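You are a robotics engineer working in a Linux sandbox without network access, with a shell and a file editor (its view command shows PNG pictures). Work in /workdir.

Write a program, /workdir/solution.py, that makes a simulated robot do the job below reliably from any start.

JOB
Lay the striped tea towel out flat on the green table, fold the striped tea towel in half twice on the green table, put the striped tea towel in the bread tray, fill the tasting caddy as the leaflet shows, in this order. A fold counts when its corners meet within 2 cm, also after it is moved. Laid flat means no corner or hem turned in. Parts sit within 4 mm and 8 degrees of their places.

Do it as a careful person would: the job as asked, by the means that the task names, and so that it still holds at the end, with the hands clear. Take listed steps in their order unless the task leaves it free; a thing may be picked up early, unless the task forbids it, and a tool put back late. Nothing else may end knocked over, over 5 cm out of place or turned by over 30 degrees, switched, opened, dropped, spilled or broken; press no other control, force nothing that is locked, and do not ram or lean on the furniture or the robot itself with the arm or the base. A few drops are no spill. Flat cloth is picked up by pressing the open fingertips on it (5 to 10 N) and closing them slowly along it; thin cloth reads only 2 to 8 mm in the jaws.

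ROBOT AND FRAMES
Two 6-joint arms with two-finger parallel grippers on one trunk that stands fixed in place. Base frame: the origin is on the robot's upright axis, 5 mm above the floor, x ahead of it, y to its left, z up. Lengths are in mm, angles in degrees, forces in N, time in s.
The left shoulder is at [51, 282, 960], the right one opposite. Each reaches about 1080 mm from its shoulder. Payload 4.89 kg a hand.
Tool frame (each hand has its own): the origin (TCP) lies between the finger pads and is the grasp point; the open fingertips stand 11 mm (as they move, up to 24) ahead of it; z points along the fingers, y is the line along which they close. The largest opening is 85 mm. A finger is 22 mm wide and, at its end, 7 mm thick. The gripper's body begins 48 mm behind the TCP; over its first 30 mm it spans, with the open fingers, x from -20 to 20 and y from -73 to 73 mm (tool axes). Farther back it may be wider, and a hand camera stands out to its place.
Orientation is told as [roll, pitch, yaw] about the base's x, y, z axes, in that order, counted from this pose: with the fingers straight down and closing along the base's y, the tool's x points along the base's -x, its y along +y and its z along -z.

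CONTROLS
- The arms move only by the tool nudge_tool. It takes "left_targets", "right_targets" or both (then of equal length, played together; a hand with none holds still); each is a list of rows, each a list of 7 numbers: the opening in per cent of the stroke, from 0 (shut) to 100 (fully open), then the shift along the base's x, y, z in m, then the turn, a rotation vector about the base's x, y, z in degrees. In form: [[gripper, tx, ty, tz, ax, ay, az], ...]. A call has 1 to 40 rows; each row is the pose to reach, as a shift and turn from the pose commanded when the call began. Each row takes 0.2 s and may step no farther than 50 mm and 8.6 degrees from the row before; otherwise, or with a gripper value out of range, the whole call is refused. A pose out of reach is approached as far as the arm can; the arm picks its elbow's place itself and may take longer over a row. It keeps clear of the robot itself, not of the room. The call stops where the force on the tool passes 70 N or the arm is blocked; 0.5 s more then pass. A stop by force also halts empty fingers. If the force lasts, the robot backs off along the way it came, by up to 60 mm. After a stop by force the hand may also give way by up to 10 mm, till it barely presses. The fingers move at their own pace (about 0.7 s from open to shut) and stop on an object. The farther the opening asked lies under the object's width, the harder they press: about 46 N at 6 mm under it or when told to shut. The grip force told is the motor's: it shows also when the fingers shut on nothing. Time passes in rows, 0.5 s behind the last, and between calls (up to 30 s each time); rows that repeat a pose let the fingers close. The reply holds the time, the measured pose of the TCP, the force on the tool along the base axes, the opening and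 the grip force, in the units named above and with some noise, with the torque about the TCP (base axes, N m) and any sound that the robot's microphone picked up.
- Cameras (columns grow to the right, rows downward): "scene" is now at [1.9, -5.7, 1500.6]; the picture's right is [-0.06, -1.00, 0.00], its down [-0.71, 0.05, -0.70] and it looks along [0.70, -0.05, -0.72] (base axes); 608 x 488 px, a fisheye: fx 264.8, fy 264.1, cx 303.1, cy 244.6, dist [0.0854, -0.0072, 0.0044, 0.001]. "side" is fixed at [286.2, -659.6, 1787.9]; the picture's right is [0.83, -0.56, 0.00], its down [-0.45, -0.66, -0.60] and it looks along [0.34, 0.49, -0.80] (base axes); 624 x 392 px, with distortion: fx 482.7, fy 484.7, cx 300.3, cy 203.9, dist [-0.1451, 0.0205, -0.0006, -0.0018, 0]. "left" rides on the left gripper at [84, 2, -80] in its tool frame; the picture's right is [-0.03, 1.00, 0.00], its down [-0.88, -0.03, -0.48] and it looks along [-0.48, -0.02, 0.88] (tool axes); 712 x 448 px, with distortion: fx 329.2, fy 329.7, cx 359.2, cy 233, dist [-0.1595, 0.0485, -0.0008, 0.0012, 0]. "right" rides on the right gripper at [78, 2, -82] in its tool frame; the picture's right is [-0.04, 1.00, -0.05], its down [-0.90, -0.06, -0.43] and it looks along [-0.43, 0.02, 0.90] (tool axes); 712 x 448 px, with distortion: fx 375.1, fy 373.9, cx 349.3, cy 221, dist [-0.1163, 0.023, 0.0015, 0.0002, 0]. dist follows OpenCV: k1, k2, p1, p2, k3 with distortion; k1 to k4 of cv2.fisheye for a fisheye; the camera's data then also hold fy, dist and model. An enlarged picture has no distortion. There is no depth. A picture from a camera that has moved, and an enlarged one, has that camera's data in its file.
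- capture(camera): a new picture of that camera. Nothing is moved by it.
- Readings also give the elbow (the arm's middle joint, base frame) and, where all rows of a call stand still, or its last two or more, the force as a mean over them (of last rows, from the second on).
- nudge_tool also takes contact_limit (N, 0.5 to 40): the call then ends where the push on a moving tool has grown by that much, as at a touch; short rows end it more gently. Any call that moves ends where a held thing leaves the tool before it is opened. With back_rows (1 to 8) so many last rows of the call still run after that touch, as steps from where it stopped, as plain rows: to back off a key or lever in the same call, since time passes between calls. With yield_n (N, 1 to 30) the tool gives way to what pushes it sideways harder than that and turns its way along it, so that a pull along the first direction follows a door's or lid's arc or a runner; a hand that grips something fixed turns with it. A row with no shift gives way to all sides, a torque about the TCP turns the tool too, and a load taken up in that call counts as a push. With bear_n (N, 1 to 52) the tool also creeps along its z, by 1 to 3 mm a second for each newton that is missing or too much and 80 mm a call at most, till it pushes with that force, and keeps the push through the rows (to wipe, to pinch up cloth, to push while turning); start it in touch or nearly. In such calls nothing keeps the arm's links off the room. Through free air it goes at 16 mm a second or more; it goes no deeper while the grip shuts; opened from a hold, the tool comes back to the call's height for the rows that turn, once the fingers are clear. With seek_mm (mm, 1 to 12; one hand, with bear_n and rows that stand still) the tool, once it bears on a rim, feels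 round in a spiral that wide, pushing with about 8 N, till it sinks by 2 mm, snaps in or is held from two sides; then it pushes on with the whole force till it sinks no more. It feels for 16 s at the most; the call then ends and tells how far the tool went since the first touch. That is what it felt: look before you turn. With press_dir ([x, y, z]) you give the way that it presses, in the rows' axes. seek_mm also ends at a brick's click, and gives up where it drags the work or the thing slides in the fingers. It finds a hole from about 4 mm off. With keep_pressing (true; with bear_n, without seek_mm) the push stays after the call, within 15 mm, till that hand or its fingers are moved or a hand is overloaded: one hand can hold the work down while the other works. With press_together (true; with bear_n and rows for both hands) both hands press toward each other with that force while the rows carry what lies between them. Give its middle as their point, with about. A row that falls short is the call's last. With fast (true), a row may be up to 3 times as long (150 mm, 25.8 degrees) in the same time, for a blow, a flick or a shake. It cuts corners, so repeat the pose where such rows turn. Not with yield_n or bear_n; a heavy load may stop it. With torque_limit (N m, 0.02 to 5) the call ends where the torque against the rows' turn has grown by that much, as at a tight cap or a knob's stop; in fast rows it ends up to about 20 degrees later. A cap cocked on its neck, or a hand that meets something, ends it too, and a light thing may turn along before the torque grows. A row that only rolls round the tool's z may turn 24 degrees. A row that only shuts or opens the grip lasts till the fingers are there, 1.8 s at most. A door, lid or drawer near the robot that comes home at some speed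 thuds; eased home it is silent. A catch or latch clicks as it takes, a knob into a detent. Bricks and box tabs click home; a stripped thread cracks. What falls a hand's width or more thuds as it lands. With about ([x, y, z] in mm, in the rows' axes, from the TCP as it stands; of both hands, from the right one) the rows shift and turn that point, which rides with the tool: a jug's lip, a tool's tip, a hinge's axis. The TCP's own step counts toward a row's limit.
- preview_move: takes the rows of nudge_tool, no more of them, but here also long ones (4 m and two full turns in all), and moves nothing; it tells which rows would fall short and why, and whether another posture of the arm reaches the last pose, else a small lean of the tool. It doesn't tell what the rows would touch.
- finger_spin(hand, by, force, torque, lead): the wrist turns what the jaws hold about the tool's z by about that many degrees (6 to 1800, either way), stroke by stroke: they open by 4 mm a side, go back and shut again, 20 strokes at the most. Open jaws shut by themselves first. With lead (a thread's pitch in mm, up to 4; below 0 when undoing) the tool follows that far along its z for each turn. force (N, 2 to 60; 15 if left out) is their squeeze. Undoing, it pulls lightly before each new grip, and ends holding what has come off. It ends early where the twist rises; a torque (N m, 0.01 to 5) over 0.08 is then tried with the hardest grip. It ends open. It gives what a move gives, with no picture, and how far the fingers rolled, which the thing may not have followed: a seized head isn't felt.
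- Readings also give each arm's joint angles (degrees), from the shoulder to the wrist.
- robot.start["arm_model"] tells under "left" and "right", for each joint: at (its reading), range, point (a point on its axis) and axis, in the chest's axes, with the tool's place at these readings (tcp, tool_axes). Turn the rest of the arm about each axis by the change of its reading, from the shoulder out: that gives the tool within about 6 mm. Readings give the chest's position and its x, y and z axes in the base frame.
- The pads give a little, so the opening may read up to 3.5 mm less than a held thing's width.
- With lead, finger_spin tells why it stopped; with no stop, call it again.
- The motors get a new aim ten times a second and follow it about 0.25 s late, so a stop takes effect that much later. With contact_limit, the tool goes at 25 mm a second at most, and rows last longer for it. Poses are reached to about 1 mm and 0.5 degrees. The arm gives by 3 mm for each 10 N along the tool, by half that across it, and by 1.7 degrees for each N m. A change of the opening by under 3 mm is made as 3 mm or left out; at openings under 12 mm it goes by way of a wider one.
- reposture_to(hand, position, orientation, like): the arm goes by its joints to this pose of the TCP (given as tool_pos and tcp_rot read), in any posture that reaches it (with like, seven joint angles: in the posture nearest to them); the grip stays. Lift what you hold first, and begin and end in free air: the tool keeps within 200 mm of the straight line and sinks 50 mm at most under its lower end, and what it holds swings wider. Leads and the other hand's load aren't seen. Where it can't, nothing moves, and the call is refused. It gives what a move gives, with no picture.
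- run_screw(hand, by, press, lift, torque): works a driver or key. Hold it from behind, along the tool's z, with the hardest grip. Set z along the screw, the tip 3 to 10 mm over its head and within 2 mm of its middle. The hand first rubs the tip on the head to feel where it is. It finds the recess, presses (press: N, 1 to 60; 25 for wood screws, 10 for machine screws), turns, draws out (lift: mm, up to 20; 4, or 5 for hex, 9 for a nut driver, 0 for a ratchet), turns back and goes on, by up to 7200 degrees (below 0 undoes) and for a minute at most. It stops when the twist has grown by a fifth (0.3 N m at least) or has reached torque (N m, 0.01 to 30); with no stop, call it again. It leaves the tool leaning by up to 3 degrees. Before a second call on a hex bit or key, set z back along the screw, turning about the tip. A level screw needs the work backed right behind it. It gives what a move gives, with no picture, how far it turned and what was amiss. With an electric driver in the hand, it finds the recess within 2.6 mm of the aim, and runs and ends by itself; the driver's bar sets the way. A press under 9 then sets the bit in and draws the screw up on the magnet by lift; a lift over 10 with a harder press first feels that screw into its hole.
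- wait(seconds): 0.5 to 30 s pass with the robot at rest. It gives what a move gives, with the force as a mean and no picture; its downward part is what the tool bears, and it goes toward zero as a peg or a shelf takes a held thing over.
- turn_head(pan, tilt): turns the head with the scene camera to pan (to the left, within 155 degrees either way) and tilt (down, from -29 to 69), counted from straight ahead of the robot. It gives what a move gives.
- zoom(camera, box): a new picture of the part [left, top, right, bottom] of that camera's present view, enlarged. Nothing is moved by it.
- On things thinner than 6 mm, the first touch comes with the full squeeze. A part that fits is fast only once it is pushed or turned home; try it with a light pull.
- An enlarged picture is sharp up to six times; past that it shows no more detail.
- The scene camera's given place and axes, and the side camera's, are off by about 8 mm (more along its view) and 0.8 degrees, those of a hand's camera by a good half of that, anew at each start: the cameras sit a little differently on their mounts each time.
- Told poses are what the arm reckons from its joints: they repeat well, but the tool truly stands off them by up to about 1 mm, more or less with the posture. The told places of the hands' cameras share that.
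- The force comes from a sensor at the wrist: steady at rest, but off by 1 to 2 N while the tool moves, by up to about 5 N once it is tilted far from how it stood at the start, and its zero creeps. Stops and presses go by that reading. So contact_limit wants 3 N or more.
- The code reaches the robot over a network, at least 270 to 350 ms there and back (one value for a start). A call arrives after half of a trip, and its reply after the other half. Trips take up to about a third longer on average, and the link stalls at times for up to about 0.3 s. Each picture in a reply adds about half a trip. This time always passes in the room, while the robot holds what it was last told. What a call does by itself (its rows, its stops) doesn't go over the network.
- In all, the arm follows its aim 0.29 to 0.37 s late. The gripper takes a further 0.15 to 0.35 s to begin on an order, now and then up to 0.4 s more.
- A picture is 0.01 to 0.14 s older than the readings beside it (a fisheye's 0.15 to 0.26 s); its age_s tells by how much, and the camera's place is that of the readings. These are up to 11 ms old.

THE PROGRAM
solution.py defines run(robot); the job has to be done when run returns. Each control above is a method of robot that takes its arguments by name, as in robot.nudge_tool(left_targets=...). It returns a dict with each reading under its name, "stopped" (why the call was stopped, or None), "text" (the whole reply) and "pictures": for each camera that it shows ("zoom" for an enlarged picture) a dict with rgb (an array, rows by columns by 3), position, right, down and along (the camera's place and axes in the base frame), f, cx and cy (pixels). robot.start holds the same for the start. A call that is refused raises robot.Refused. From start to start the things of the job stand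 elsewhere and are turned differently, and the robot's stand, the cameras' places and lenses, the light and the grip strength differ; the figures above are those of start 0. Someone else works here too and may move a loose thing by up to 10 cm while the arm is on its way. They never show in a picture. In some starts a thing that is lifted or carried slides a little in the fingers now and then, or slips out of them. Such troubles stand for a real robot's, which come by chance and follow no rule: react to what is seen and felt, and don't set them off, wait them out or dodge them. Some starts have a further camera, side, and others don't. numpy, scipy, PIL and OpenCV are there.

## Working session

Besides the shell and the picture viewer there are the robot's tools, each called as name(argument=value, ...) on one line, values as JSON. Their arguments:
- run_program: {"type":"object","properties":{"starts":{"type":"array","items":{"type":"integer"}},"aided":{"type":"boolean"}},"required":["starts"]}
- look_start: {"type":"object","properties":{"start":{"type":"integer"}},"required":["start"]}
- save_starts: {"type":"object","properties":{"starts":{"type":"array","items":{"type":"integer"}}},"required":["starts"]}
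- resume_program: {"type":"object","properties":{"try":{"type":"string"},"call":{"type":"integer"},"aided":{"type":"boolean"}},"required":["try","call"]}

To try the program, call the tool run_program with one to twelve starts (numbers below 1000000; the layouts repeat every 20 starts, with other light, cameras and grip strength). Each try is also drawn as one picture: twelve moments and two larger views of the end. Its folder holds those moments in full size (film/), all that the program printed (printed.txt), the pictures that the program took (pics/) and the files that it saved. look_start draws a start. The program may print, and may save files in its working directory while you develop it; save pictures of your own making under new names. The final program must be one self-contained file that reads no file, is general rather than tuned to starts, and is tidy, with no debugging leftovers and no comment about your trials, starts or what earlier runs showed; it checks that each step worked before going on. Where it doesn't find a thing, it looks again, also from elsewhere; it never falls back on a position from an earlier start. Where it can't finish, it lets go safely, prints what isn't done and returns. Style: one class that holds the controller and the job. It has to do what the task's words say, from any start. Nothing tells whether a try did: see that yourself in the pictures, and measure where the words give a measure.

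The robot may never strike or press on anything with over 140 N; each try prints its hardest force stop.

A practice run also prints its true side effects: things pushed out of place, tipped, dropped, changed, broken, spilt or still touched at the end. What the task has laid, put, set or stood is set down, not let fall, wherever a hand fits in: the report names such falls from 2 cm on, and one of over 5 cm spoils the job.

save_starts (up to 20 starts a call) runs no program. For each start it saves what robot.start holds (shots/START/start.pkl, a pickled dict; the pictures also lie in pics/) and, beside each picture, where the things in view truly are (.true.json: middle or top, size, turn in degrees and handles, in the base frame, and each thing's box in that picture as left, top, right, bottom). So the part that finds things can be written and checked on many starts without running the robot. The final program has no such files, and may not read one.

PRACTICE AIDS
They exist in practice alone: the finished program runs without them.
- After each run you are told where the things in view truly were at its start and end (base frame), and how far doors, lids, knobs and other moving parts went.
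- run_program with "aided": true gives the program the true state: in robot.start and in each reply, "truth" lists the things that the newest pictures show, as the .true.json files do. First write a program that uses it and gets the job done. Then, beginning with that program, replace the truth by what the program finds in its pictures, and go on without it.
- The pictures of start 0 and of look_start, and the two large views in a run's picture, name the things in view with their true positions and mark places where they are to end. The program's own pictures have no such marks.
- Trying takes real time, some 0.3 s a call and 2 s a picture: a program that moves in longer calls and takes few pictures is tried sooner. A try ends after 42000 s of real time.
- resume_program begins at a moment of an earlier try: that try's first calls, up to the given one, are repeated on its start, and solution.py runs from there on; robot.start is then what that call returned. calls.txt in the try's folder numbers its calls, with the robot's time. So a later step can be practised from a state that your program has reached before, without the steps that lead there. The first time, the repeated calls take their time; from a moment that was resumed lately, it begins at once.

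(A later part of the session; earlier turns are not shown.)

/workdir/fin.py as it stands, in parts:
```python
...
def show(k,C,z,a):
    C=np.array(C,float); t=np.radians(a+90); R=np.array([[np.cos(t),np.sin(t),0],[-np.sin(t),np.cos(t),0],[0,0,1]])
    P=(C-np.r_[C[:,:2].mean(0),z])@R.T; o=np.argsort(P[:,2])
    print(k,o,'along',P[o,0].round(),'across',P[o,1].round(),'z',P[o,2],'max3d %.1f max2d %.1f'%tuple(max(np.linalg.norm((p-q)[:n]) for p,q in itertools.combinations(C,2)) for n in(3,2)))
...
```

run_program(starts=[137,138,139,140,141,142,143,144,145,147,148,149], aided=false)

```text
start 137: the program ran to its end; ended at 784 s after 307 calls; force stops 0; side effects: none; picture: runs/085_start137/film.png
truly, at the start (base frame, mm): striped tea towel middle [819.0, -79.0, 761.0], its own corners [[928.0, -133.0, 742.0], [878.0, -109.0, 742.0], [660.0, -79.0, 742.0], [805.0, -26.0, 756.0]], 22% lying open; green table top [882.0, -52.0, 741.0], turned -96.0 degrees; bread tray top [832.0, 249.0, 746.0], turned -67.0 degrees; strawberry jam jar middle [900.0, -428.0, 764.0], turned 166.0 degrees; spoon pot middle [626.0, -406.0, 767.0], turned -170.0 degrees; marmalade jar middle [653.0, -235.0, 764.0], turned 158.0 degrees; spoon pot middle [910.0, -354.0, 767.0], turned -163.0 degrees; blueberry jam jar middle [631.0, -322.0, 764.0], turned 178.0 degrees; spoon pot middle [888.0, -222.0, 767.0], turned -178.0 degrees; plain mini bagel middle [615.0, -516.0, 753.0], turned -126.0 degrees; cocoa mini bagel middle [723.0, -559.0, 753.0], turned -83.0 degrees; bread tray middle [832.0, 249.0, 756.0], turned -67.0 degrees; green tea mini bagel middle [587.0, -643.0, 753.0], turned 8.0 degrees; tasting caddy middle [793.0, -367.0, 753.0], turned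 -94.0 degrees; dowel middle [788.0, -630.0, 821.0], turned 126.0 degrees; plain mini bagel middle [685.0, -642.0, 753.0], turned 152.0 degrees
truly, at the end (base frame, mm): striped tea towel middle [824.0, 249.0, 751.0], its own corners [[706.0, 268.0, 747.0], [709.0, 254.0, 763.0], [705.0, 274.0, 753.0], [709.0, 258.0, 749.0]], 25% lying open; green table top [882.0, -52.0, 741.0], turned -96.0 degrees; bread tray top [832.0, 249.0, 746.0], turned -67.0 degrees; strawberry jam jar middle [769.0, -305.0, 777.0], turned 176.0 degrees; spoon pot middle [821.0, -431.0, 780.0], turned 141.0 degrees; marmalade jar middle [766.0, -365.0, 777.0], turned -175.0 degrees; spoon pot middle [830.0, -310.0, 780.0], turned -130.0 degrees; blueberry jam jar middle [762.0, -426.0, 777.0], turned 127.0 degrees; spoon pot middle [826.0, -370.0, 780.0], turned 123.0 degrees; plain mini bagel middle [615.0, -516.0, 753.0], turned -126.0 degrees; green tea mini bagel middle [587.0, -643.0, 753.0], turned 8.0 degrees; collar middle [571.0, -736.0, 749.0], turned 151.0 degrees; plain mini bagel middle [685.0, -642.0, 753.0], turned 152.0 degrees; cocoa mini bagel middle [723.0, -559.0, 753.0], turned -83.0 degrees; dowel middle [788.0, -630.0, 821.0], turned 126.0 degrees; dowel middle [828.0, -605.0, 821.0], turned 126.0 degrees

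start 138: the program ran to its end; ended at 962 s after 374 calls; force stops 0; side effects: none; picture: runs/085_start138/film.png
truly, at the start (base frame, mm): striped tea towel middle [777.0, 68.0, 767.0], its own corners [[897.0, 78.0, 748.0], [808.0, 113.0, 748.0], [634.0, 13.0, 748.0], [756.0, 102.0, 796.0]], 20% lying open; green table top [875.0, 84.0, 747.0], turned -89.0 degrees; bread tray top [832.0, 305.0, 752.0], turned -40.0 degrees; strawberry jam jar middle [769.0, -78.0, 770.0], turned -179.0 degrees; spoon pot middle [978.0, -132.0, 773.0], turned -140.0 degrees; marmalade jar middle [649.0, -251.0, 770.0], turned 150.0 degrees; spoon pot middle [934.0, -218.0, 773.0], turned -142.0 degrees; blueberry jam jar middle [634.0, -329.0, 770.0], turned -149.0 degrees; spoon pot middle [1053.0, -334.0, 773.0], turned -164.0 degrees; bread tray middle [832.0, 305.0, 762.0], turned -40.0 degrees; plain mini bagel middle [635.0, -407.0, 758.0], turned -106.0 degrees; tasting caddy middle [829.0, -254.0, 759.0], turned -59.0 degrees; cocoa mini bagel middle [745.0, -471.0, 758.0], turned -27.0 degrees
truly, at the end (base frame, mm): striped tea towel middle [824.0, 333.0, 757.0], its own corners [[714.0, 294.0, 755.0], [706.0, 302.0, 757.0], [706.0, 301.0, 758.0], [717.0, 293.0, 753.0]], 26% lying open; green table top [875.0, 84.0, 747.0], turned -89.0 degrees; bread tray top [829.0, 340.0, 752.0], turned -38.0 degrees; strawberry jam jar middle [774.0, -216.0, 783.0], turned 171.0 degrees; spoon pot middle [857.0, -237.0, 786.0], turned -176.0 degrees; marmalade jar middle [805.0, -267.0, 783.0], turned 126.0 degrees; spoon pot middle [826.0, -185.0, 786.0], turned -138.0 degrees; blueberry jam jar middle [837.0, -319.0, 783.0], turned 109.0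 degrees; spoon pot middle [886.0, -288.0, 786.0], turned -180.0 degrees; green tea mini bagel middle [656.0, -543.0, 758.0], turned 2.0 degrees; plain mini bagel middle [635.0, -407.0, 758.0], turned -106.0 degrees; collar middle [689.0, -616.0, 755.0], turned 142.0 degrees; cocoa mini bagel middle [745.0, -471.0, 758.0], turned -27.0 degrees; folded yellow t-shirt middle [800.0, 659.0, 796.0]; collar middle [668.0, -776.0, 755.0], turned -119.0 degrees

start 139: the program ran to its end; ended at 1114 s after 422 calls; force stops 0; side effects: none; picture: runs/085_start139/film.png
truly, at the start (base frame, mm): striped tea towel middle [780.0, 21.0, 757.0], its own corners [[863.0, 33.0, 755.0], [838.0, 64.0, 759.0], [640.0, -31.0, 735.0], [763.0, 55.0, 753.0]], 18% lying open; green table top [881.0, 33.0, 734.0], turned -90.0 degrees; bread tray top [883.0, 256.0, 740.0], turned -110.0 degrees; strawberry jam jar middle [925.0, -302.0, 755.0], turned 150.0 degrees; spoon pot middle [652.0, -252.0, 757.0], turned -173.0 degrees; marmalade jar middle [919.0, -116.0, 755.0], turned -145.0 degrees; spoon pot middle [677.0, -338.0, 757.0], turned -153.0 degrees; blueberry jam jar middle [960.0, -224.0, 755.0], turned 166.0 degrees; spoon pot middle [769.0, -141.0, 757.0], turned 175.0 degrees; plain mini bagel middle [693.0, -472.0, 746.0], turned -113.0 degrees; green tea mini bagel middle [649.0, -575.0, 746.0], turned 54.0 degrees; tasting caddy middle [823.0, -301.0, 745.0], turned -108.0 degrees; cocoa mini bagel middle [772.0, -503.0, 746.0], turned -28.0 degrees
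truly, at the end (base frame, mm): striped tea towel middle [876.0, 300.0, 743.0], its own corners [[800.0, 390.0, 741.0], [800.0, 387.0, 749.0], [804.0, 396.0, 745.0], [801.0, 390.0, 742.0]], 26% lying open; green table top [881.0, 33.0, 734.0], turned -90.0 degrees; bread tray top [887.0, 289.0, 740.0], turned -111.0 degrees; strawberry jam jar middle [817.0, -242.0, 767.0], turned -175.0 degrees; spoon pot middle [834.0, -360.0, 769.0], turned 157.0 degrees; marmalade jar middle [800.0, -292.0, 767.0], turned -124.0 degrees; spoon pot middle [850.0, -309.0, 769.0], turned -114.0 degrees; blueberry jam jar middle [784.0, -343.0, 767.0], turned -166.0 degrees; spoon pot middle [867.0, -258.0, 769.0], turned 165.0 degrees; green tea mini bagel middle [649.0, -575.0, 746.0], turned 54.0 degrees; plain mini bagel middle [693.0, -472.0, 746.0], turned -113.0 degrees; collar middle [677.0, -692.0, 742.0], turned 156.0 degrees; cocoa mini bagel middle [772.0, -503.0, 746.0], turned -28.0 degrees; collar middle [639.0, -790.0, 742.0], turned 158.0 degrees

start 140: the program ran to its end; ended at 1216 s after 438 calls; force stops 0; side effects: none; picture: runs/085_start140/film.png
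truly, at the start (base frame, mm): striped tea towel middle [772.0, 56.0, 761.0], its own corners [[882.0, 35.0, 736.0], [822.0, 92.0, 739.0], [730.0, -36.0, 736.0], [674.0, 41.0, 758.0]], 15% lying open; green table top [872.0, 38.0, 735.0], turned -92.0 degrees; bread tray top [768.0, 340.0, 740.0], turned -126.0 degrees; strawberry jam jar middle [692.0, -264.0, 757.0], turned -157.0 degrees; spoon pot middle [850.0, -169.0, 759.0], turned 168.0 degrees; marmalade jar middle [652.0, -214.0, 757.0], turned -177.0 degrees; spoon pot middle [916.0, -262.0, 759.0], turned -167.0 degrees; blueberry jam jar middle [685.0, -122.0, 757.0], turned -146.0 degrees; spoon pot middle [934.0, -337.0, 759.0], turned -165.0 degrees; collar middle [632.0, -658.0, 742.0], turned -168.0 degrees; green tea mini bagel middle [638.0, -569.0, 747.0], turned 57.0 degrees; collar middle [589.0, -791.0, 742.0], turned 173.0 degrees; plain mini bagel middle [601.0, -485.0, 747.0], turned -170.0 degrees; bread tray middle [768.0, 340.0, 750.0], turned -126.0 degrees; cocoa mini bagel middle [725.0, -485.0, 747.0], turned -84.0 degrees
truly, at the end (base frame, mm): striped tea towel middle [722.0, 405.0, 745.0], its own corners [[703.0, 521.0, 748.0], [696.0, 521.0, 748.0], [694.0, 518.0, 741.0], [697.0, 518.0, 751.0]], 26% lying open; green table top [872.0, 38.0, 735.0], turned -92.0 degrees; bread tray top [728.0, 388.0, 740.0], turned -139.0 degrees; strawberry jam jar middle [783.0, -239.0, 769.0], turned -162.0 degrees; spoon pot middle [834.0, -353.0, 771.0], turned 86.0 degrees; marmalade jar middle [780.0, -295.0, 769.0], turned -148.0 degrees; spoon pot middle [839.0, -241.0, 771.0], turned -165.0 degrees; blueberry jam jar middle [779.0, -351.0, 769.0], turned -116.0 degrees;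 spoon pot middle [836.0, -298.0, 771.0], turned -112.0 degrees; plain mini bagel middle [601.0, -485.0, 747.0], turned -170.0 degrees; green tea mini bagel middle [638.0, -569.0, 747.0], turned 57.0 degrees; collar middle [632.0, -658.0, 742.0], turned -168.0 degrees; cocoa mini bagel middle [725.0, -485.0, 747.0], turned -84.0 degrees; plain mini bagel middle [761.0, -569.0, 747.0], turned -140.0 degrees; collar middle [589.0, -791.0, 742.0], turned 173.0 degrees; bread tray middle [728.0, 388.0, 750.0], turned -139.0 degrees

start 141: the program ran to its end; ended at 809 s after 300 calls; force stops 0; side effects: none; picture: runs/085_start141/film.png
truly, at the start (base frame, mm): striped tea towel middle [795.0, 90.0, 754.0], its own corners [[873.0, 68.0, 739.0], [786.0, 148.0, 736.0], [741.0, 138.0, 740.0], [785.0, 108.0, 785.0]], 18% lying open; green table top [870.0, 93.0, 735.0], turned -88.0 degrees; bread tray top [904.0, 388.0, 740.0], turned -111.0 degrees; strawberry jam jar middle [646.0, -91.0, 755.0], turned -153.0 degrees; spoon pot middle [935.0, -60.0, 758.0], turned 148.0 degrees; marmalade jar middle [681.0, -211.0, 755.0], turned 159.0 degrees; spoon pot middle [939.0, -230.0, 758.0], turned 178.0 degrees; blueberry jam jar middle [683.0, -288.0, 755.0], turned -174.0 degrees; spoon pot middle [994.0, -288.0, 758.0], turned 165.0 degrees; plain mini bagel middle [660.0, -405.0, 747.0], turned -115.0 degrees; green tea mini bagel middle [657.0, -533.0, 747.0], turned 46.0 degrees; cocoa mini bagel middle [780.0, -438.0, 747.0], turned -95.0 degrees; tasting caddy middle [818.0, -245.0, 745.0], turned -103.0 degrees
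truly, at the end (base frame, mm): striped tea towel middle [898.0, 404.0, 744.0], its own corners [[811.0, 486.0, 746.0], [820.0, 489.0, 741.0], [819.0, 491.0, 743.0], [815.0, 490.0, 744.0]], 25% lying open; green table top [870.0, 93.0, 735.0], turned -88.0 degrees; bread tray top [904.0, 388.0, 740.0], turned -111.0 degrees; strawberry jam jar middle [808.0, -188.0, 767.0], turned -154.0 degrees; spoon pot middle [847.0, -251.0, 769.0], turned 178.0 degrees; marmalade jar middle [796.0, -239.0, 767.0], turned -156.0 degrees; spoon pot middle [858.0, -199.0, 769.0], turned -178.0 degrees; blueberry jam jar middle [784.0, -290.0, 767.0], turned -146.0 degrees; spoon pot middle [835.0, -302.0, 769.0], turned 96.0 degrees; green tea mini bagel middle [657.0, -533.0, 747.0], turned 46.0 degrees; plain mini bagel middle [660.0, -405.0, 747.0], turned -115.0 degrees; collar middle [709.0, -609.0, 743.0], turned -170.0 degrees; folded yellow t-shirt middle [791.0, 668.0, 784.0]; plain mini bagel middle [785.0, -572.0, 747.0], turned 173.0 degrees; cocoa mini bagel middle [780.0, -438.0, 747.0], turned -95.0 degrees

start 142: the program ran to its end; ended at 835 s after 317 calls; force stops 0; side effects: none; picture: runs/085_start142/film.png
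truly, at the start (base frame, mm): striped tea towel middle [704.0, -16.0, 761.0], its own corners [[753.0, 19.0, 742.0], [677.0, 84.0, 742.0], [643.0, 11.0, 742.0], [705.0, -3.0, 809.0]], 19% lying open; green table top [873.0, 50.0, 741.0], turned -91.0 degrees; bread tray top [782.0, 296.0, 746.0], turned -103.0 degrees; strawberry jam jar middle [932.0, -339.0, 764.0], turned -142.0 degrees; spoon pot middle [942.0, -197.0, 766.0], turned 162.0 degrees; marmalade jar middle [613.0, -328.0, 764.0], turned 167.0 degrees; spoon pot middle [966.0, -277.0, 766.0], turned -150.0 degrees; blueberry jam jar middle [671.0, -250.0, 764.0], turned 163.0 degrees; spoon pot middle [670.0, -163.0, 766.0], turned -174.0 degrees; plain mini bagel middle [652.0, -421.0, 753.0], turned -91.0 degrees; cocoa mini bagel middle [767.0, -478.0, 753.0], turned -67.0 degrees; green tea mini bagel middle [635.0, -556.0, 753.0], turned 26.0 degrees; tasting caddy middle [818.0, -279.0, 753.0], turned -91.0 degrees; dowel middle [898.0, -483.0, 816.0], turned 175.0 degrees; plain mini bagel middle [735.0, -584.0, 753.0], turned -155.0 degrees; dowel middle [894.0, -528.0, 816.0], turned 175.0 degrees
truly, at the end (base frame, mm): striped tea towel middle [782.0, 306.0, 749.0], its own corners [[698.0, 385.0, 749.0], [695.0, 391.0, 752.0], [692.0, 387.0, 755.0], [698.0, 387.0, 747.0]], 26% lying open; green table top [873.0, 50.0, 741.0], turned -91.0 degrees; bread tray top [782.0, 296.0, 746.0], turned -103.0 degrees; strawberry jam jar middle [792.0, -219.0, 777.0], turned -102.0 degrees; spoon pot middle [849.0, -339.0, 779.0], turned 123.0 degrees; marmalade jar middle [790.0, -278.0, 777.0], turned -151.0 degrees; spoon pot middle [851.0, -220.0, 779.0], turned -155.0 degrees; blueberry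 jam jar middle [790.0, -338.0, 777.0], turned -167.0 degrees; spoon pot middle [851.0, -278.0, 779.0], turned -137.0 degrees; green tea mini bagel middle [635.0, -556.0, 753.0], turned 26.0 degrees; plain mini bagel middle [652.0, -421.0, 753.0], turned -91.0 degrees; collar middle [640.0, -644.0, 748.0], turned 142.0 degrees; plain mini bagel middle [735.0, -584.0, 753.0], turned -155.0 degrees; collar middle [623.0, -763.0, 748.0], turned -140.0 degrees; cocoa mini bagel middle [767.0, -478.0, 753.0], turned -67.0 degrees

start 143: the program ran to its end; ended at 894 s after 346 calls; force stops 0; side effects: none; picture: runs/085_start143/film.png
truly, at the start (base frame, mm): striped tea towel middle [761.0, 39.0, 748.0], its own corners [[887.0, 44.0, 743.0], [784.0, 77.0, 732.0], [707.0, 26.0, 732.0], [771.0, 63.0, 767.0]], 20% lying open; green table top [885.0, 50.0, 731.0], turned -90.0 degrees; bread tray top [794.0, 334.0, 736.0], turned -104.0 degrees; strawberry jam jar middle [888.0, -103.0, 753.0], turned -165.0 degrees; spoon pot middle [932.0, -363.0, 756.0], turned -148.0 degrees; marmalade jar middle [966.0, -268.0, 753.0], turned -164.0 degrees; spoon pot middle [704.0, -214.0, 756.0], turned -173.0 degrees; blueberry jam jar middle [731.0, -98.0, 753.0], turned -153.0 degrees; spoon pot middle [631.0, -333.0, 756.0], turned 178.0 degrees; plain mini bagel middle [635.0, -456.0, 744.0], turned -107.0 degrees; bread tray middle [794.0, 334.0, 747.0], turned -104.0 degrees; tasting caddy middle [821.0, -277.0, 742.0], turned -111.0 degrees; green tea mini bagel middle [664.0, -553.0, 744.0], turned 7.0 degrees; cocoa mini bagel middle [780.0, -477.0, 744.0], turned -48.0 degrees
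truly, at the end (base frame, mm): striped tea towel middle [790.0, 343.0, 741.0], its own corners [[706.0, 429.0, 739.0], [707.0, 431.0, 741.0], [707.0, 427.0, 746.0], [707.0, 422.0, 737.0]], 25% lying open; green table top [885.0, 50.0, 731.0], turned -90.0 degrees; bread tray top [794.0, 334.0, 736.0], turned -104.0 degrees; strawberry jam jar middle [818.0, -216.0, 765.0], turned -170.0 degrees; spoon pot middle [870.0, -236.0, 768.0], turned -89.0 degrees; marmalade jar middle [797.0, -268.0, 765.0], turned -142.0 degrees; spoon pot middle [850.0, -289.0, 768.0], turned -151.0 degrees; blueberry jam jar middle [776.0, -321.0, 765.0], turned -151.0 degrees; spoon pot middle [829.0, -342.0, 768.0], turned -154.0 degrees; plain mini bagel middle [635.0, -456.0, 744.0], turned -107.0 degrees; green tea mini bagel middle [664.0, -553.0, 744.0], turned 7.0 degrees; collar middle [694.0, -639.0, 739.0], turned 172.0 degrees; cocoa mini bagel middle [780.0, -477.0, 744.0], turned -48.0 degrees

start 144: the program ran to its end; ended at 1146 s after 423 calls; force stops 0; side effects: none; picture: runs/085_start144/film.png
truly, at the start (base frame, mm): striped tea towel middle [722.0, -36.0, 762.0], its own corners [[790.0, -41.0, 754.0], [773.0, 28.0, 741.0], [632.0, -66.0, 741.0], [697.0, -7.0, 751.0]], 16% lying open; green table top [874.0, -18.0, 740.0], turned -95.0 degrees; bread tray top [799.0, 239.0, 745.0], turned -98.0 degrees; strawberry jam jar middle [664.0, -332.0, 764.0], turned 156.0 degrees; spoon pot middle [827.0, -146.0, 766.0], turned -165.0 degrees; marmalade jar middle [901.0, -408.0, 764.0], turned 133.0 degrees; spoon pot middle [664.0, -422.0, 766.0], turned -173.0 degrees; blueberry jam jar middle [925.0, -321.0, 764.0], turned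 171.0 degrees; spoon pot middle [705.0, -168.0, 766.0], turned 159.0 degrees; plain mini bagel middle [596.0, -492.0, 752.0], turned -137.0 degrees; cocoa mini bagel middle [701.0, -536.0, 752.0], turned -83.0 degrees; tasting caddy middle [796.0, -338.0, 752.0], turned -96.0 degrees; bread tray middle [799.0, 239.0, 755.0], turned -98.0 degrees; green tea mini bagel middle [610.0, -613.0, 752.0], turned 61.0 degrees; dowel middle [849.0, -569.0, 814.0], turned -150.0 degrees; plain mini bagel middle [708.0, -634.0, 752.0], turned -176.0 degrees
truly, at the end (base frame, mm): striped tea towel middle [789.0, 240.0, 753.0], its own corners [[706.0, 323.0, 757.0], [707.0, 318.0, 750.0], [710.0, 329.0, 746.0], [699.0, 321.0, 757.0]], 25% lying open; green table top [874.0, -18.0, 740.0], turned -95.0 degrees; bread tray top [799.0, 239.0, 745.0], turned -98.0 degrees; strawberry jam jar middle [775.0, -275.0, 777.0], turned 160.0 degrees; spoon pot middle [828.0, -341.0, 779.0], turned -130.0 degrees; marmalade jar middle [768.0, -335.0, 777.0], turned 174.0 degrees; spoon pot middle [835.0, -281.0, 779.0], turned -126.0 degrees; blueberry jam jar middle [762.0, -396.0, 777.0], turned -154.0 degrees; spoon pot middle [821.0, -402.0, 779.0], turned 70.0 degrees; plain mini bagel middle [596.0, -492.0, 752.0], turned -137.0 degrees; green tea mini bagel middle [610.0, -613.0, 752.0], turned 61.0 degrees; cocoa mini bagel middle [701.0, -536.0, 752.0], turned -83.0 degrees; collar middle [628.0, -709.0, 749.0], turned -174.0 degrees; plain mini bagel middle [708.0, -634.0, 752.0], turned -176.0 degrees; dowel middle [849.0, -569.0, 814.0], turned -150.0 degrees

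start 145: the program ran to its end; ended at 1253 s after 459 calls; force stops 0; side effects: none; picture: runs/085_start145/film.png
truly, at the start (base frame, mm): striped tea towel middle [730.0, -36.0, 765.0], its own corners [[772.0, -72.0, 808.0], [836.0, -70.0, 744.0], [629.0, -57.0, 744.0], [678.0, -13.0, 765.0]], 19% lying open; green table top [875.0, -6.0, 743.0], turned -94.0 degrees; bread tray top [828.0, 199.0, 748.0], turned -120.0 degrees; strawberry jam jar middle [933.0, -146.0, 763.0], turned -164.0 degrees; spoon pot middle [625.0, -157.0, 765.0], turned 139.0 degrees; marmalade jar middle [657.0, -365.0, 763.0], turned 164.0 degrees; spoon pot middle [907.0, -307.0, 765.0], turned 138.0 degrees; blueberry jam jar middle [680.0, -272.0, 763.0], turned -160.0 degrees; spoon pot middle [917.0, -388.0, 765.0], turned 153.0 degrees; plain mini bagel middle [625.0, -481.0, 755.0], turned -144.0 degrees; dowel middle [798.0, -560.0, 818.0], turned -140.0 degrees; cocoa mini bagel middle [704.0, -509.0, 755.0], turned -69.0 degrees; tasting caddy middle [799.0, -334.0, 753.0], turned -77.0 degrees; dowel middle [828.0, -596.0, 818.0], turned -140.0 degrees; green tea mini bagel middle [616.0, -599.0, 755.0], turned 86.0 degrees; plain mini bagel middle [698.0, -607.0, 755.0], turned 162.0 degrees
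truly, at the end (base frame, mm): striped tea towel middle [839.0, 237.0, 752.0], its own corners [[782.0, 344.0, 757.0], [790.0, 341.0, 751.0], [788.0, 346.0, 754.0], [783.0, 344.0, 755.0]], 26% lying open; green table top [875.0, -6.0, 743.0], turned -94.0 degrees; bread tray top [836.0, 231.0, 748.0], turned -122.0 degrees; strawberry jam jar middle [763.0, -288.0, 774.0], turned -160.0 degrees; spoon pot middle [825.0, -327.0, 776.0], turned 82.0 degrees; marmalade jar middle [775.0, -339.0, 774.0], turned -145.0 degrees; spoon pot middle [837.0, -378.0, 776.0], turned 92.0 degrees; blueberry jam jar middle [786.0, -390.0, 774.0], turned 159.0 degrees; spoon pot middle [814.0, -277.0, 776.0], turned 160.0 degrees; green tea mini bagel middle [616.0, -599.0, 755.0], turned 86.0 degrees; plain mini bagel middle [625.0, -481.0, 755.0], turned -144.0 degrees; collar middle [605.0, -696.0, 751.0], turned 125.0 degrees; cocoa mini bagel middle [704.0, -509.0, 755.0], turned -69.0 degrees; plain mini bagel middle [698.0, -607.0, 755.0], turned 162.0 degrees; dowel middle [798.0, -560.0, 818.0], turned -140.0 degrees; dowel middle [828.0, -596.0, 818.0], turned -140.0 degrees

start 147: the program ran to its end; ended at 1039 s after 415 calls; force stops 0; side effects: none; picture: runs/085_start147/film.png
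truly, at the start (base frame, mm): striped tea towel middle [770.0, -120.0, 747.0], its own corners [[891.0, -66.0, 741.0], [789.0, -95.0, 732.0], [660.0, -137.0, 732.0], [789.0, -89.0, 774.0]], 19% lying open; green table top [901.0, -70.0, 731.0], turned -95.0 degrees; bread tray top [857.0, 142.0, 736.0], turned -86.0 degrees; strawberry jam jar middle [618.0, -327.0, 751.0], turned 173.0 degrees; spoon pot middle [921.0, -249.0, 754.0], turned 158.0 degrees; marmalade jar middle [986.0, -453.0, 751.0], turned 148.0 degrees; spoon pot middle [923.0, -354.0, 754.0], turned 163.0 degrees; blueberry jam jar middle [668.0, -420.0, 751.0], turned 176.0 degrees; spoon pot middle [690.0, -204.0, 754.0], turned 173.0 degrees; plain mini bagel middle [621.0, -528.0, 742.0], turned -133.0 degrees; green tea mini bagel middle [628.0, -678.0, 742.0], turned 71.0 degrees; cocoa mini bagel middle [758.0, -581.0, 742.0], turned -60.0 degrees; plain mini bagel middle [744.0, -670.0, 742.0], turned -173.0 degrees; tasting caddy middle [821.0, -390.0, 741.0], turned -66.0 degrees; dowel middle [889.0, -599.0, 808.0], turned -172.0 degrees; collar middle [645.0, -786.0, 738.0], turned 119.0 degrees
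truly, at the end (base frame, mm): striped tea towel middle [841.0, 179.0, 740.0], its own corners [[736.0, 232.0, 739.0], [738.0, 241.0, 748.0], [735.0, 236.0, 747.0], [735.0, 233.0, 737.0]], 26% lying open; green table top [901.0, -70.0, 731.0], turned -95.0 degrees; bread tray top [857.0, 174.0, 736.0], turned -86.0 degrees; strawberry jam jar middle [776.0, -351.0, 763.0], turned 169.0 degrees; spoon pot middle [869.0, -427.0, 765.0], turned 96.0 degrees; marmalade jar middle [798.0, -401.0, 763.0], turned -139.0 degrees; spoon pot middle [825.0, -329.0, 765.0], turned 166.0 degrees; blueberry jam jar middle [820.0, -449.0, 763.0], turned 163.0 degrees; spoon pot middle [848.0, -378.0, 765.0], turned 117.0 degrees; plain mini bagel middle [621.0, -528.0, 742.0], turned -133.0 degrees; green tea mini bagel middle [628.0, -678.0, 742.0], turned 71.0 degrees; cocoa mini bagel middle [758.0, -581.0, 742.0], turned -60.0 degrees; plain mini bagel middle [744.0, -670.0, 742.0], turned -173.0 degrees

start 148: the program ran to its end; ended at 1326 s after 500 calls; force stops 0; side effects: none; picture: runs/085_start148/film.png
truly, at the start (base frame, mm): striped tea towel middle [746.0, 143.0, 756.0], its own corners [[779.0, 180.0, 735.0], [713.0, 240.0, 735.0], [708.0, 189.0, 735.0], [730.0, 151.0, 801.0]], 19% lying open; green table top [865.0, 149.0, 734.0], turned -84.0 degrees; bread tray top [839.0, 434.0, 739.0], turned -80.0 degrees; strawberry jam jar middle [763.0, -53.0, 757.0], turned -166.0 degrees; spoon pot middle [836.0, -3.0, 760.0], turned 158.0 degrees; marmalade jar middle [692.0, -131.0, 757.0], turned -141.0 degrees; spoon pot middle [991.0, -39.0, 760.0], turned -170.0 degrees; blueberry jam jar middle [670.0, -247.0, 757.0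], turned -155.0 degrees; spoon pot middle [977.0, -155.0, 760.0], turned -150.0 degrees; plain mini bagel middle [710.0, -378.0, 746.0], turned -93.0 degrees; tasting caddy middle [843.0, -178.0, 746.0], turned -72.0 degrees; cocoa mini bagel middle [799.0, -381.0, 746.0], turned -64.0 degrees; green tea mini bagel middle [701.0, -490.0, 746.0], turned 94.0 degrees
truly, at the end (base frame, mm): striped tea towel middle [826.0, 441.0, 744.0], its own corners [[713.0, 480.0, 746.0], [719.0, 476.0, 740.0], [714.0, 482.0, 741.0], [715.0, 481.0, 743.0]], 24% lying open; green table top [865.0, 149.0, 734.0], turned -84.0 degrees; bread tray top [839.0, 434.0, 739.0], turned -80.0 degrees; strawberry jam jar middle [798.0, -130.0, 770.0], turned -173.0 degrees; spoon pot middle [874.0, -169.0, 773.0], turned 66.0 degrees; marmalade jar middle [817.0, -187.0, 770.0], turned -88.0 degrees; spoon pot middle [893.0, -225.0, 773.0], turned 91.0 degrees; blueberry jam jar middle [836.0, -244.0, 770.0], turned 172.0 degrees; spoon pot middle [856.0, -112.0, 773.0], turned -145.0 degrees; green tea mini bagel middle [701.0, -490.0, 746.0], turned 94.0 degrees; collar middle [708.0, -589.0, 743.0], turned -141.0 degrees; folded yellow t-shirt middle [684.0, 739.0, 783.0]; folded yellow t-shirt middle [688.0, 735.0, 763.0]; plain mini bagel middle [710.0, -378.0, 746.0], turned -93.0 degrees; folded yellow t-shirt middle [687.0, 743.0, 744.0]

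start 149: the program ran to its end; ended at 1292 s after 480 calls; force stops 0; side effects: none; picture: runs/085_start149/film.png
truly, at the start (base frame, mm): striped tea towel middle [781.0, -25.0, 768.0], its own corners [[867.0, -9.0, 746.0], [777.0, 74.0, 745.0], [735.0, -33.0, 745.0], [807.0, -13.0, 806.0]], 19% lying open; green table top [876.0, 36.0, 744.0], turned -90.0 degrees; bread tray top [833.0, 290.0, 749.0], turned -103.0 degrees; strawberry jam jar middle [658.0, -263.0, 766.0], turned -161.0 degrees; spoon pot middle [978.0, -167.0, 769.0], turned -168.0 degrees; marmalade jar middle [693.0, -345.0, 766.0], turned 147.0 degrees; spoon pot middle [980.0, -223.0, 769.0], turned -173.0 degrees; blueberry jam jar middle [749.0, -153.0, 766.0], turned 174.0 degrees; spoon pot middle [926.0, -363.0, 769.0], turned 169.0 degrees; plain mini bagel middle [651.0, -436.0, 756.0], turned -110.0 degrees; bread tray middle [833.0, 290.0, 758.0], turned -103.0 degrees; tasting caddy middle [832.0, -286.0, 756.0], turned -141.0 degrees; cocoa mini bagel middle [767.0, -474.0, 756.0], turned -51.0 degrees; green tea mini bagel middle [647.0, -563.0, 756.0], turned 82.0 degrees; dowel middle [904.0, -490.0, 822.0], turned -167.0 degrees
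truly, at the end (base frame, mm): striped tea towel middle [829.0, 315.0, 753.0], its own corners [[745.0, 402.0, 750.0], [743.0, 391.0, 759.0], [744.0, 403.0, 753.0], [743.0, 401.0, 751.0]], 25% lying open; green table top [876.0, 36.0, 744.0], turned -90.0 degrees; bread tray top [834.0, 305.0, 749.0], turned -103.0 degrees; strawberry jam jar middle [860.0, -230.0, 779.0], turned 177.0 degrees; spoon pot middle [851.0, -310.0, 781.0], turned 145.0 degrees; marmalade jar middle [815.0, -265.0, 779.0], turned 131.0 degrees; spoon pot middle [807.0, -346.0, 781.0], turned 180.0 degrees; blueberry jam jar middle [771.0, -302.0, 779.0], turned 161.0 degrees; spoon pot middle [896.0, -274.0, 781.0], turned -145.0 degrees; green tea mini bagel middle [647.0, -563.0, 756.0], turned 82.0 degrees; plain mini bagel middle [651.0, -436.0, 756.0], turned -110.0 degrees; collar middle [658.0, -662.0, 752.0], turned 178.0 degrees; cocoa mini bagel middle [767.0, -474.0, 756.0], turned -51.0 degrees; plain mini bagel middle [790.0, -558.0, 756.0], turned -140.0 degrees; folded yellow t-shirt middle [817.0, 613.0, 793.0]; collar middle [685.0, -763.0, 752.0], turned -163.0 degrees
```

```bash
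cd /workdir && cat > fin85.py <<'EOF'
from fin import show
import numpy as np
D={137:([[706,268,747],[709,254,763],[705,274,753],[709,258,749]],746,-67),
138:([[714,294,755],[706,302,757],[706,301,758],[717,293,753]],752,-38),
139:([[800,390,741],[800,387,749],[804,396,745],[801,390,742]],740,-111),
140:([[703,521,748],[696,521,748],[694,518,741],[697,518,751]],740,-139),
141:([[811,486,746],[820,489,741],[819,491,743],[815,490,744]],740,-111),
142:([[698,385,749],[695,391,752],[692,387,755],[698,387,747]],746,-103),
143:([[706,429,739],[707,431,741],[707,427,746],[707,422,737]],736,-104),
144:([[706,323,757],[707,318,750],[710,329,746],[699,321,757]],745,-98),
145:([[782,344,757],[790,341,751],[788,346,754],[783,344,755]],748,-122),
147:([[736,232,739],[738,241,748],[735,236,747],[735,233,737]],736,-86),
148:([[713,480,746],[719,476,740],[714,482,741],[715,481,743]],739,-80),
149:([[745,402,750],[743,391,759],[744,403,753],[743,401,751]],749,-103)}
if __name__=='__main__':
  for k,v in D.items(): show(k,*v)
  Q={137:((793,-367,-94),[[769,-305],[766,-365],[762,-426],[821,-431],[830,-310],[826,-370]]),
  138:((829,-254,-59),[[774,-216],[805,-267],[837,-319],[857,-237],[826,-185],[886,-288]]),
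  139:((823,-301,-108),[[817,-242],[800,-292],[784,-343],[834,-360],[850,-309],[867,-258]]),
  140:((807,-296,-92),[[783,-239],[780,-295],[779,-351],[834,-353],[839,-241],[836,-298]]),
  141:((818,-245,-103),[[808,-188],[796,-239],[784,-290],[847,-251],[858,-199],[835,-302]]),
  142:((818,-279,-91),[[792,-219],[790,-278],[790,-338],[849,-339],[851,-220],[851,-278]]),
  143:((821,-277,-111),[[818,-216],[797,-268],[776,-321],[870,-236],[850,-289],[829,-342]]),
  144:((796,-338,-96),[[775,-275],[768,-335],[762,-396],[828,-341],[835,-281],[821,-402]]),
  145:((799,-334,-77),[[763,-288],[775,-339],[786,-390],[825,-327],[837,-378],[814,-277]]),
  147:((821,-390,-66),[[776,-351],[798,-401],[820,-449],[869,-427],[825,-329],[848,-378]]),
  148:((843,-178,-72),[[798,-130],[817,-187],[836,-244],[874,-169],[893,-225],[856,-112]]),
  149:((832,-286,-141),[[860,-230],[815,-265],[771,-302],[851,-310],[807,-346],[896,-274]])}
  for k,((x,y,a),P) in Q.items():
    t=np.radians(a); R=np.array([[np.cos(t),np.sin(t)],[-np.sin(t),np.cos(t)]]); print(k,((np.array(P)-[x,y])@R.T).round().astype(int).tolist())
EOF
python3 fin85.py; cat runs/085_*/printed.txt; python3 keys.py 085 0 6; cp v/a.png v/b.png; python3 keys.py 085 6 12
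```

```text
137 [0 3 2 1] along [ 1. -1.  2. -2.] across [ 5. -6. 11. -9.] z [ 1.  3.  7. 17.] max3d 22.7 max2d 20.4
138 [3 0 1 2] along [ 0. -1.  1. -0.] across [-8. -5.  7.  6.] z [1. 3. 5. 6.] max3d 14.8 max2d 14.2
139 [0 3 2 1] along [-1.  0.  1.  0.] across [-1. -1.  6. -4.] z [1. 2. 5. 9.] max3d 10.6 max2d 9.8
140 [2 0 1 3] along [-1.  2. -2.  1.] across [-4.  5. -0. -1.] z [ 1.  8.  8. 11.] max3d 11.8 max2d 9.5
141 [1 2 3 0] along [ 4.  2. -2. -4.] across [ 1.  3.  0. -5.] z [1. 3. 4. 6.] max3d 10.7 max2d 9.5
142 [3 0 1 2] along [ 2.  3. -2. -4.] across [ 0. -2.  3. -1.] z [1. 3. 6. 9.] max3d 10.0 max2d 6.7
143 [3 0 1 2] along [ 2. -1. -1.  0.] across [-5.  2.  4. -0.] z [ 1.  3.  5. 10.] max3d 10.3 max2d 9.0
144 [2 1 0 3] along [ 4.  2.  0. -6.] across [ 7. -4.  0. -3.] z [ 1.  5. 12. 12.] max3d 17.5 max2d 13.6
145 [1 2 3 0] along [ 5.  1. -2. -3.] across [-0.  3. -1. -2.] z [3. 6. 7. 9.] max3d 10.4 max2d 8.5
147 [3 0 2 1] along [-1. -0. -1.  2.] across [-2. -3.  1.  5.] z [ 1.  3. 11. 12.] max3d 13.9 max2d 9.2
148 [1 2 3 0] along [ 3. -1. -0. -2.] across [-4.  2.  1.  1.] z [1. 2. 4. 7.] max3d 9.4 max2d 7.8
149 [0 3 2 1] along [ 1. -1. -1.  1.] across [ 3.  2.  4. -8.] z [ 1.  2.  4. 10.] max3d 14.4 max2d 12.0
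137 [[-60, -28], [0, -27], [61, -27], [62, 32], [-59, 33], [1, 33]]
138 [[-61, -28], [-1, -27], [60, -27], [0, 33], [-61, 33], [59, 31]]
139 [[-54, -24], [-1, -25], [52, -24], [53, 29], [-1, 28], [-54, 29]]
140 [[-56, -26], [0, -27], [56, -26], [56, 29], [-56, 30], [1, 29]]
141 [[-53, -23], [-1, -23], [51, -23], [-1, 30], [-54, 29], [52, 29]]
142 [[-60, -27], [-1, -28], [59, -27], [59, 32], [-60, 32], [-2, 33]]
143 [[-56, -25], [0, -26], [57, -26], [-56, 31], [1, 31], [58, 31]]
144 [[-60, -27], [0, -28], [61, -28], [0, 32], [-61, 33], [61, 32]]
145 [[-53, -25], [-1, -25], [52, -25], [-1, 27], [51, 27], [-52, 27]]
147 [[-54, -25], [1, -25], [53, -25], [53, 29], [-54, 28], [0, 30]]
148 [[-60, -28], [1, -28], [61, -27], [1, 32], [60, 33], [-59, 33]]
149 [[-57, -26], [0, -27], [57, -26], [0, 31], [57, 31], [-57, 31]]
```

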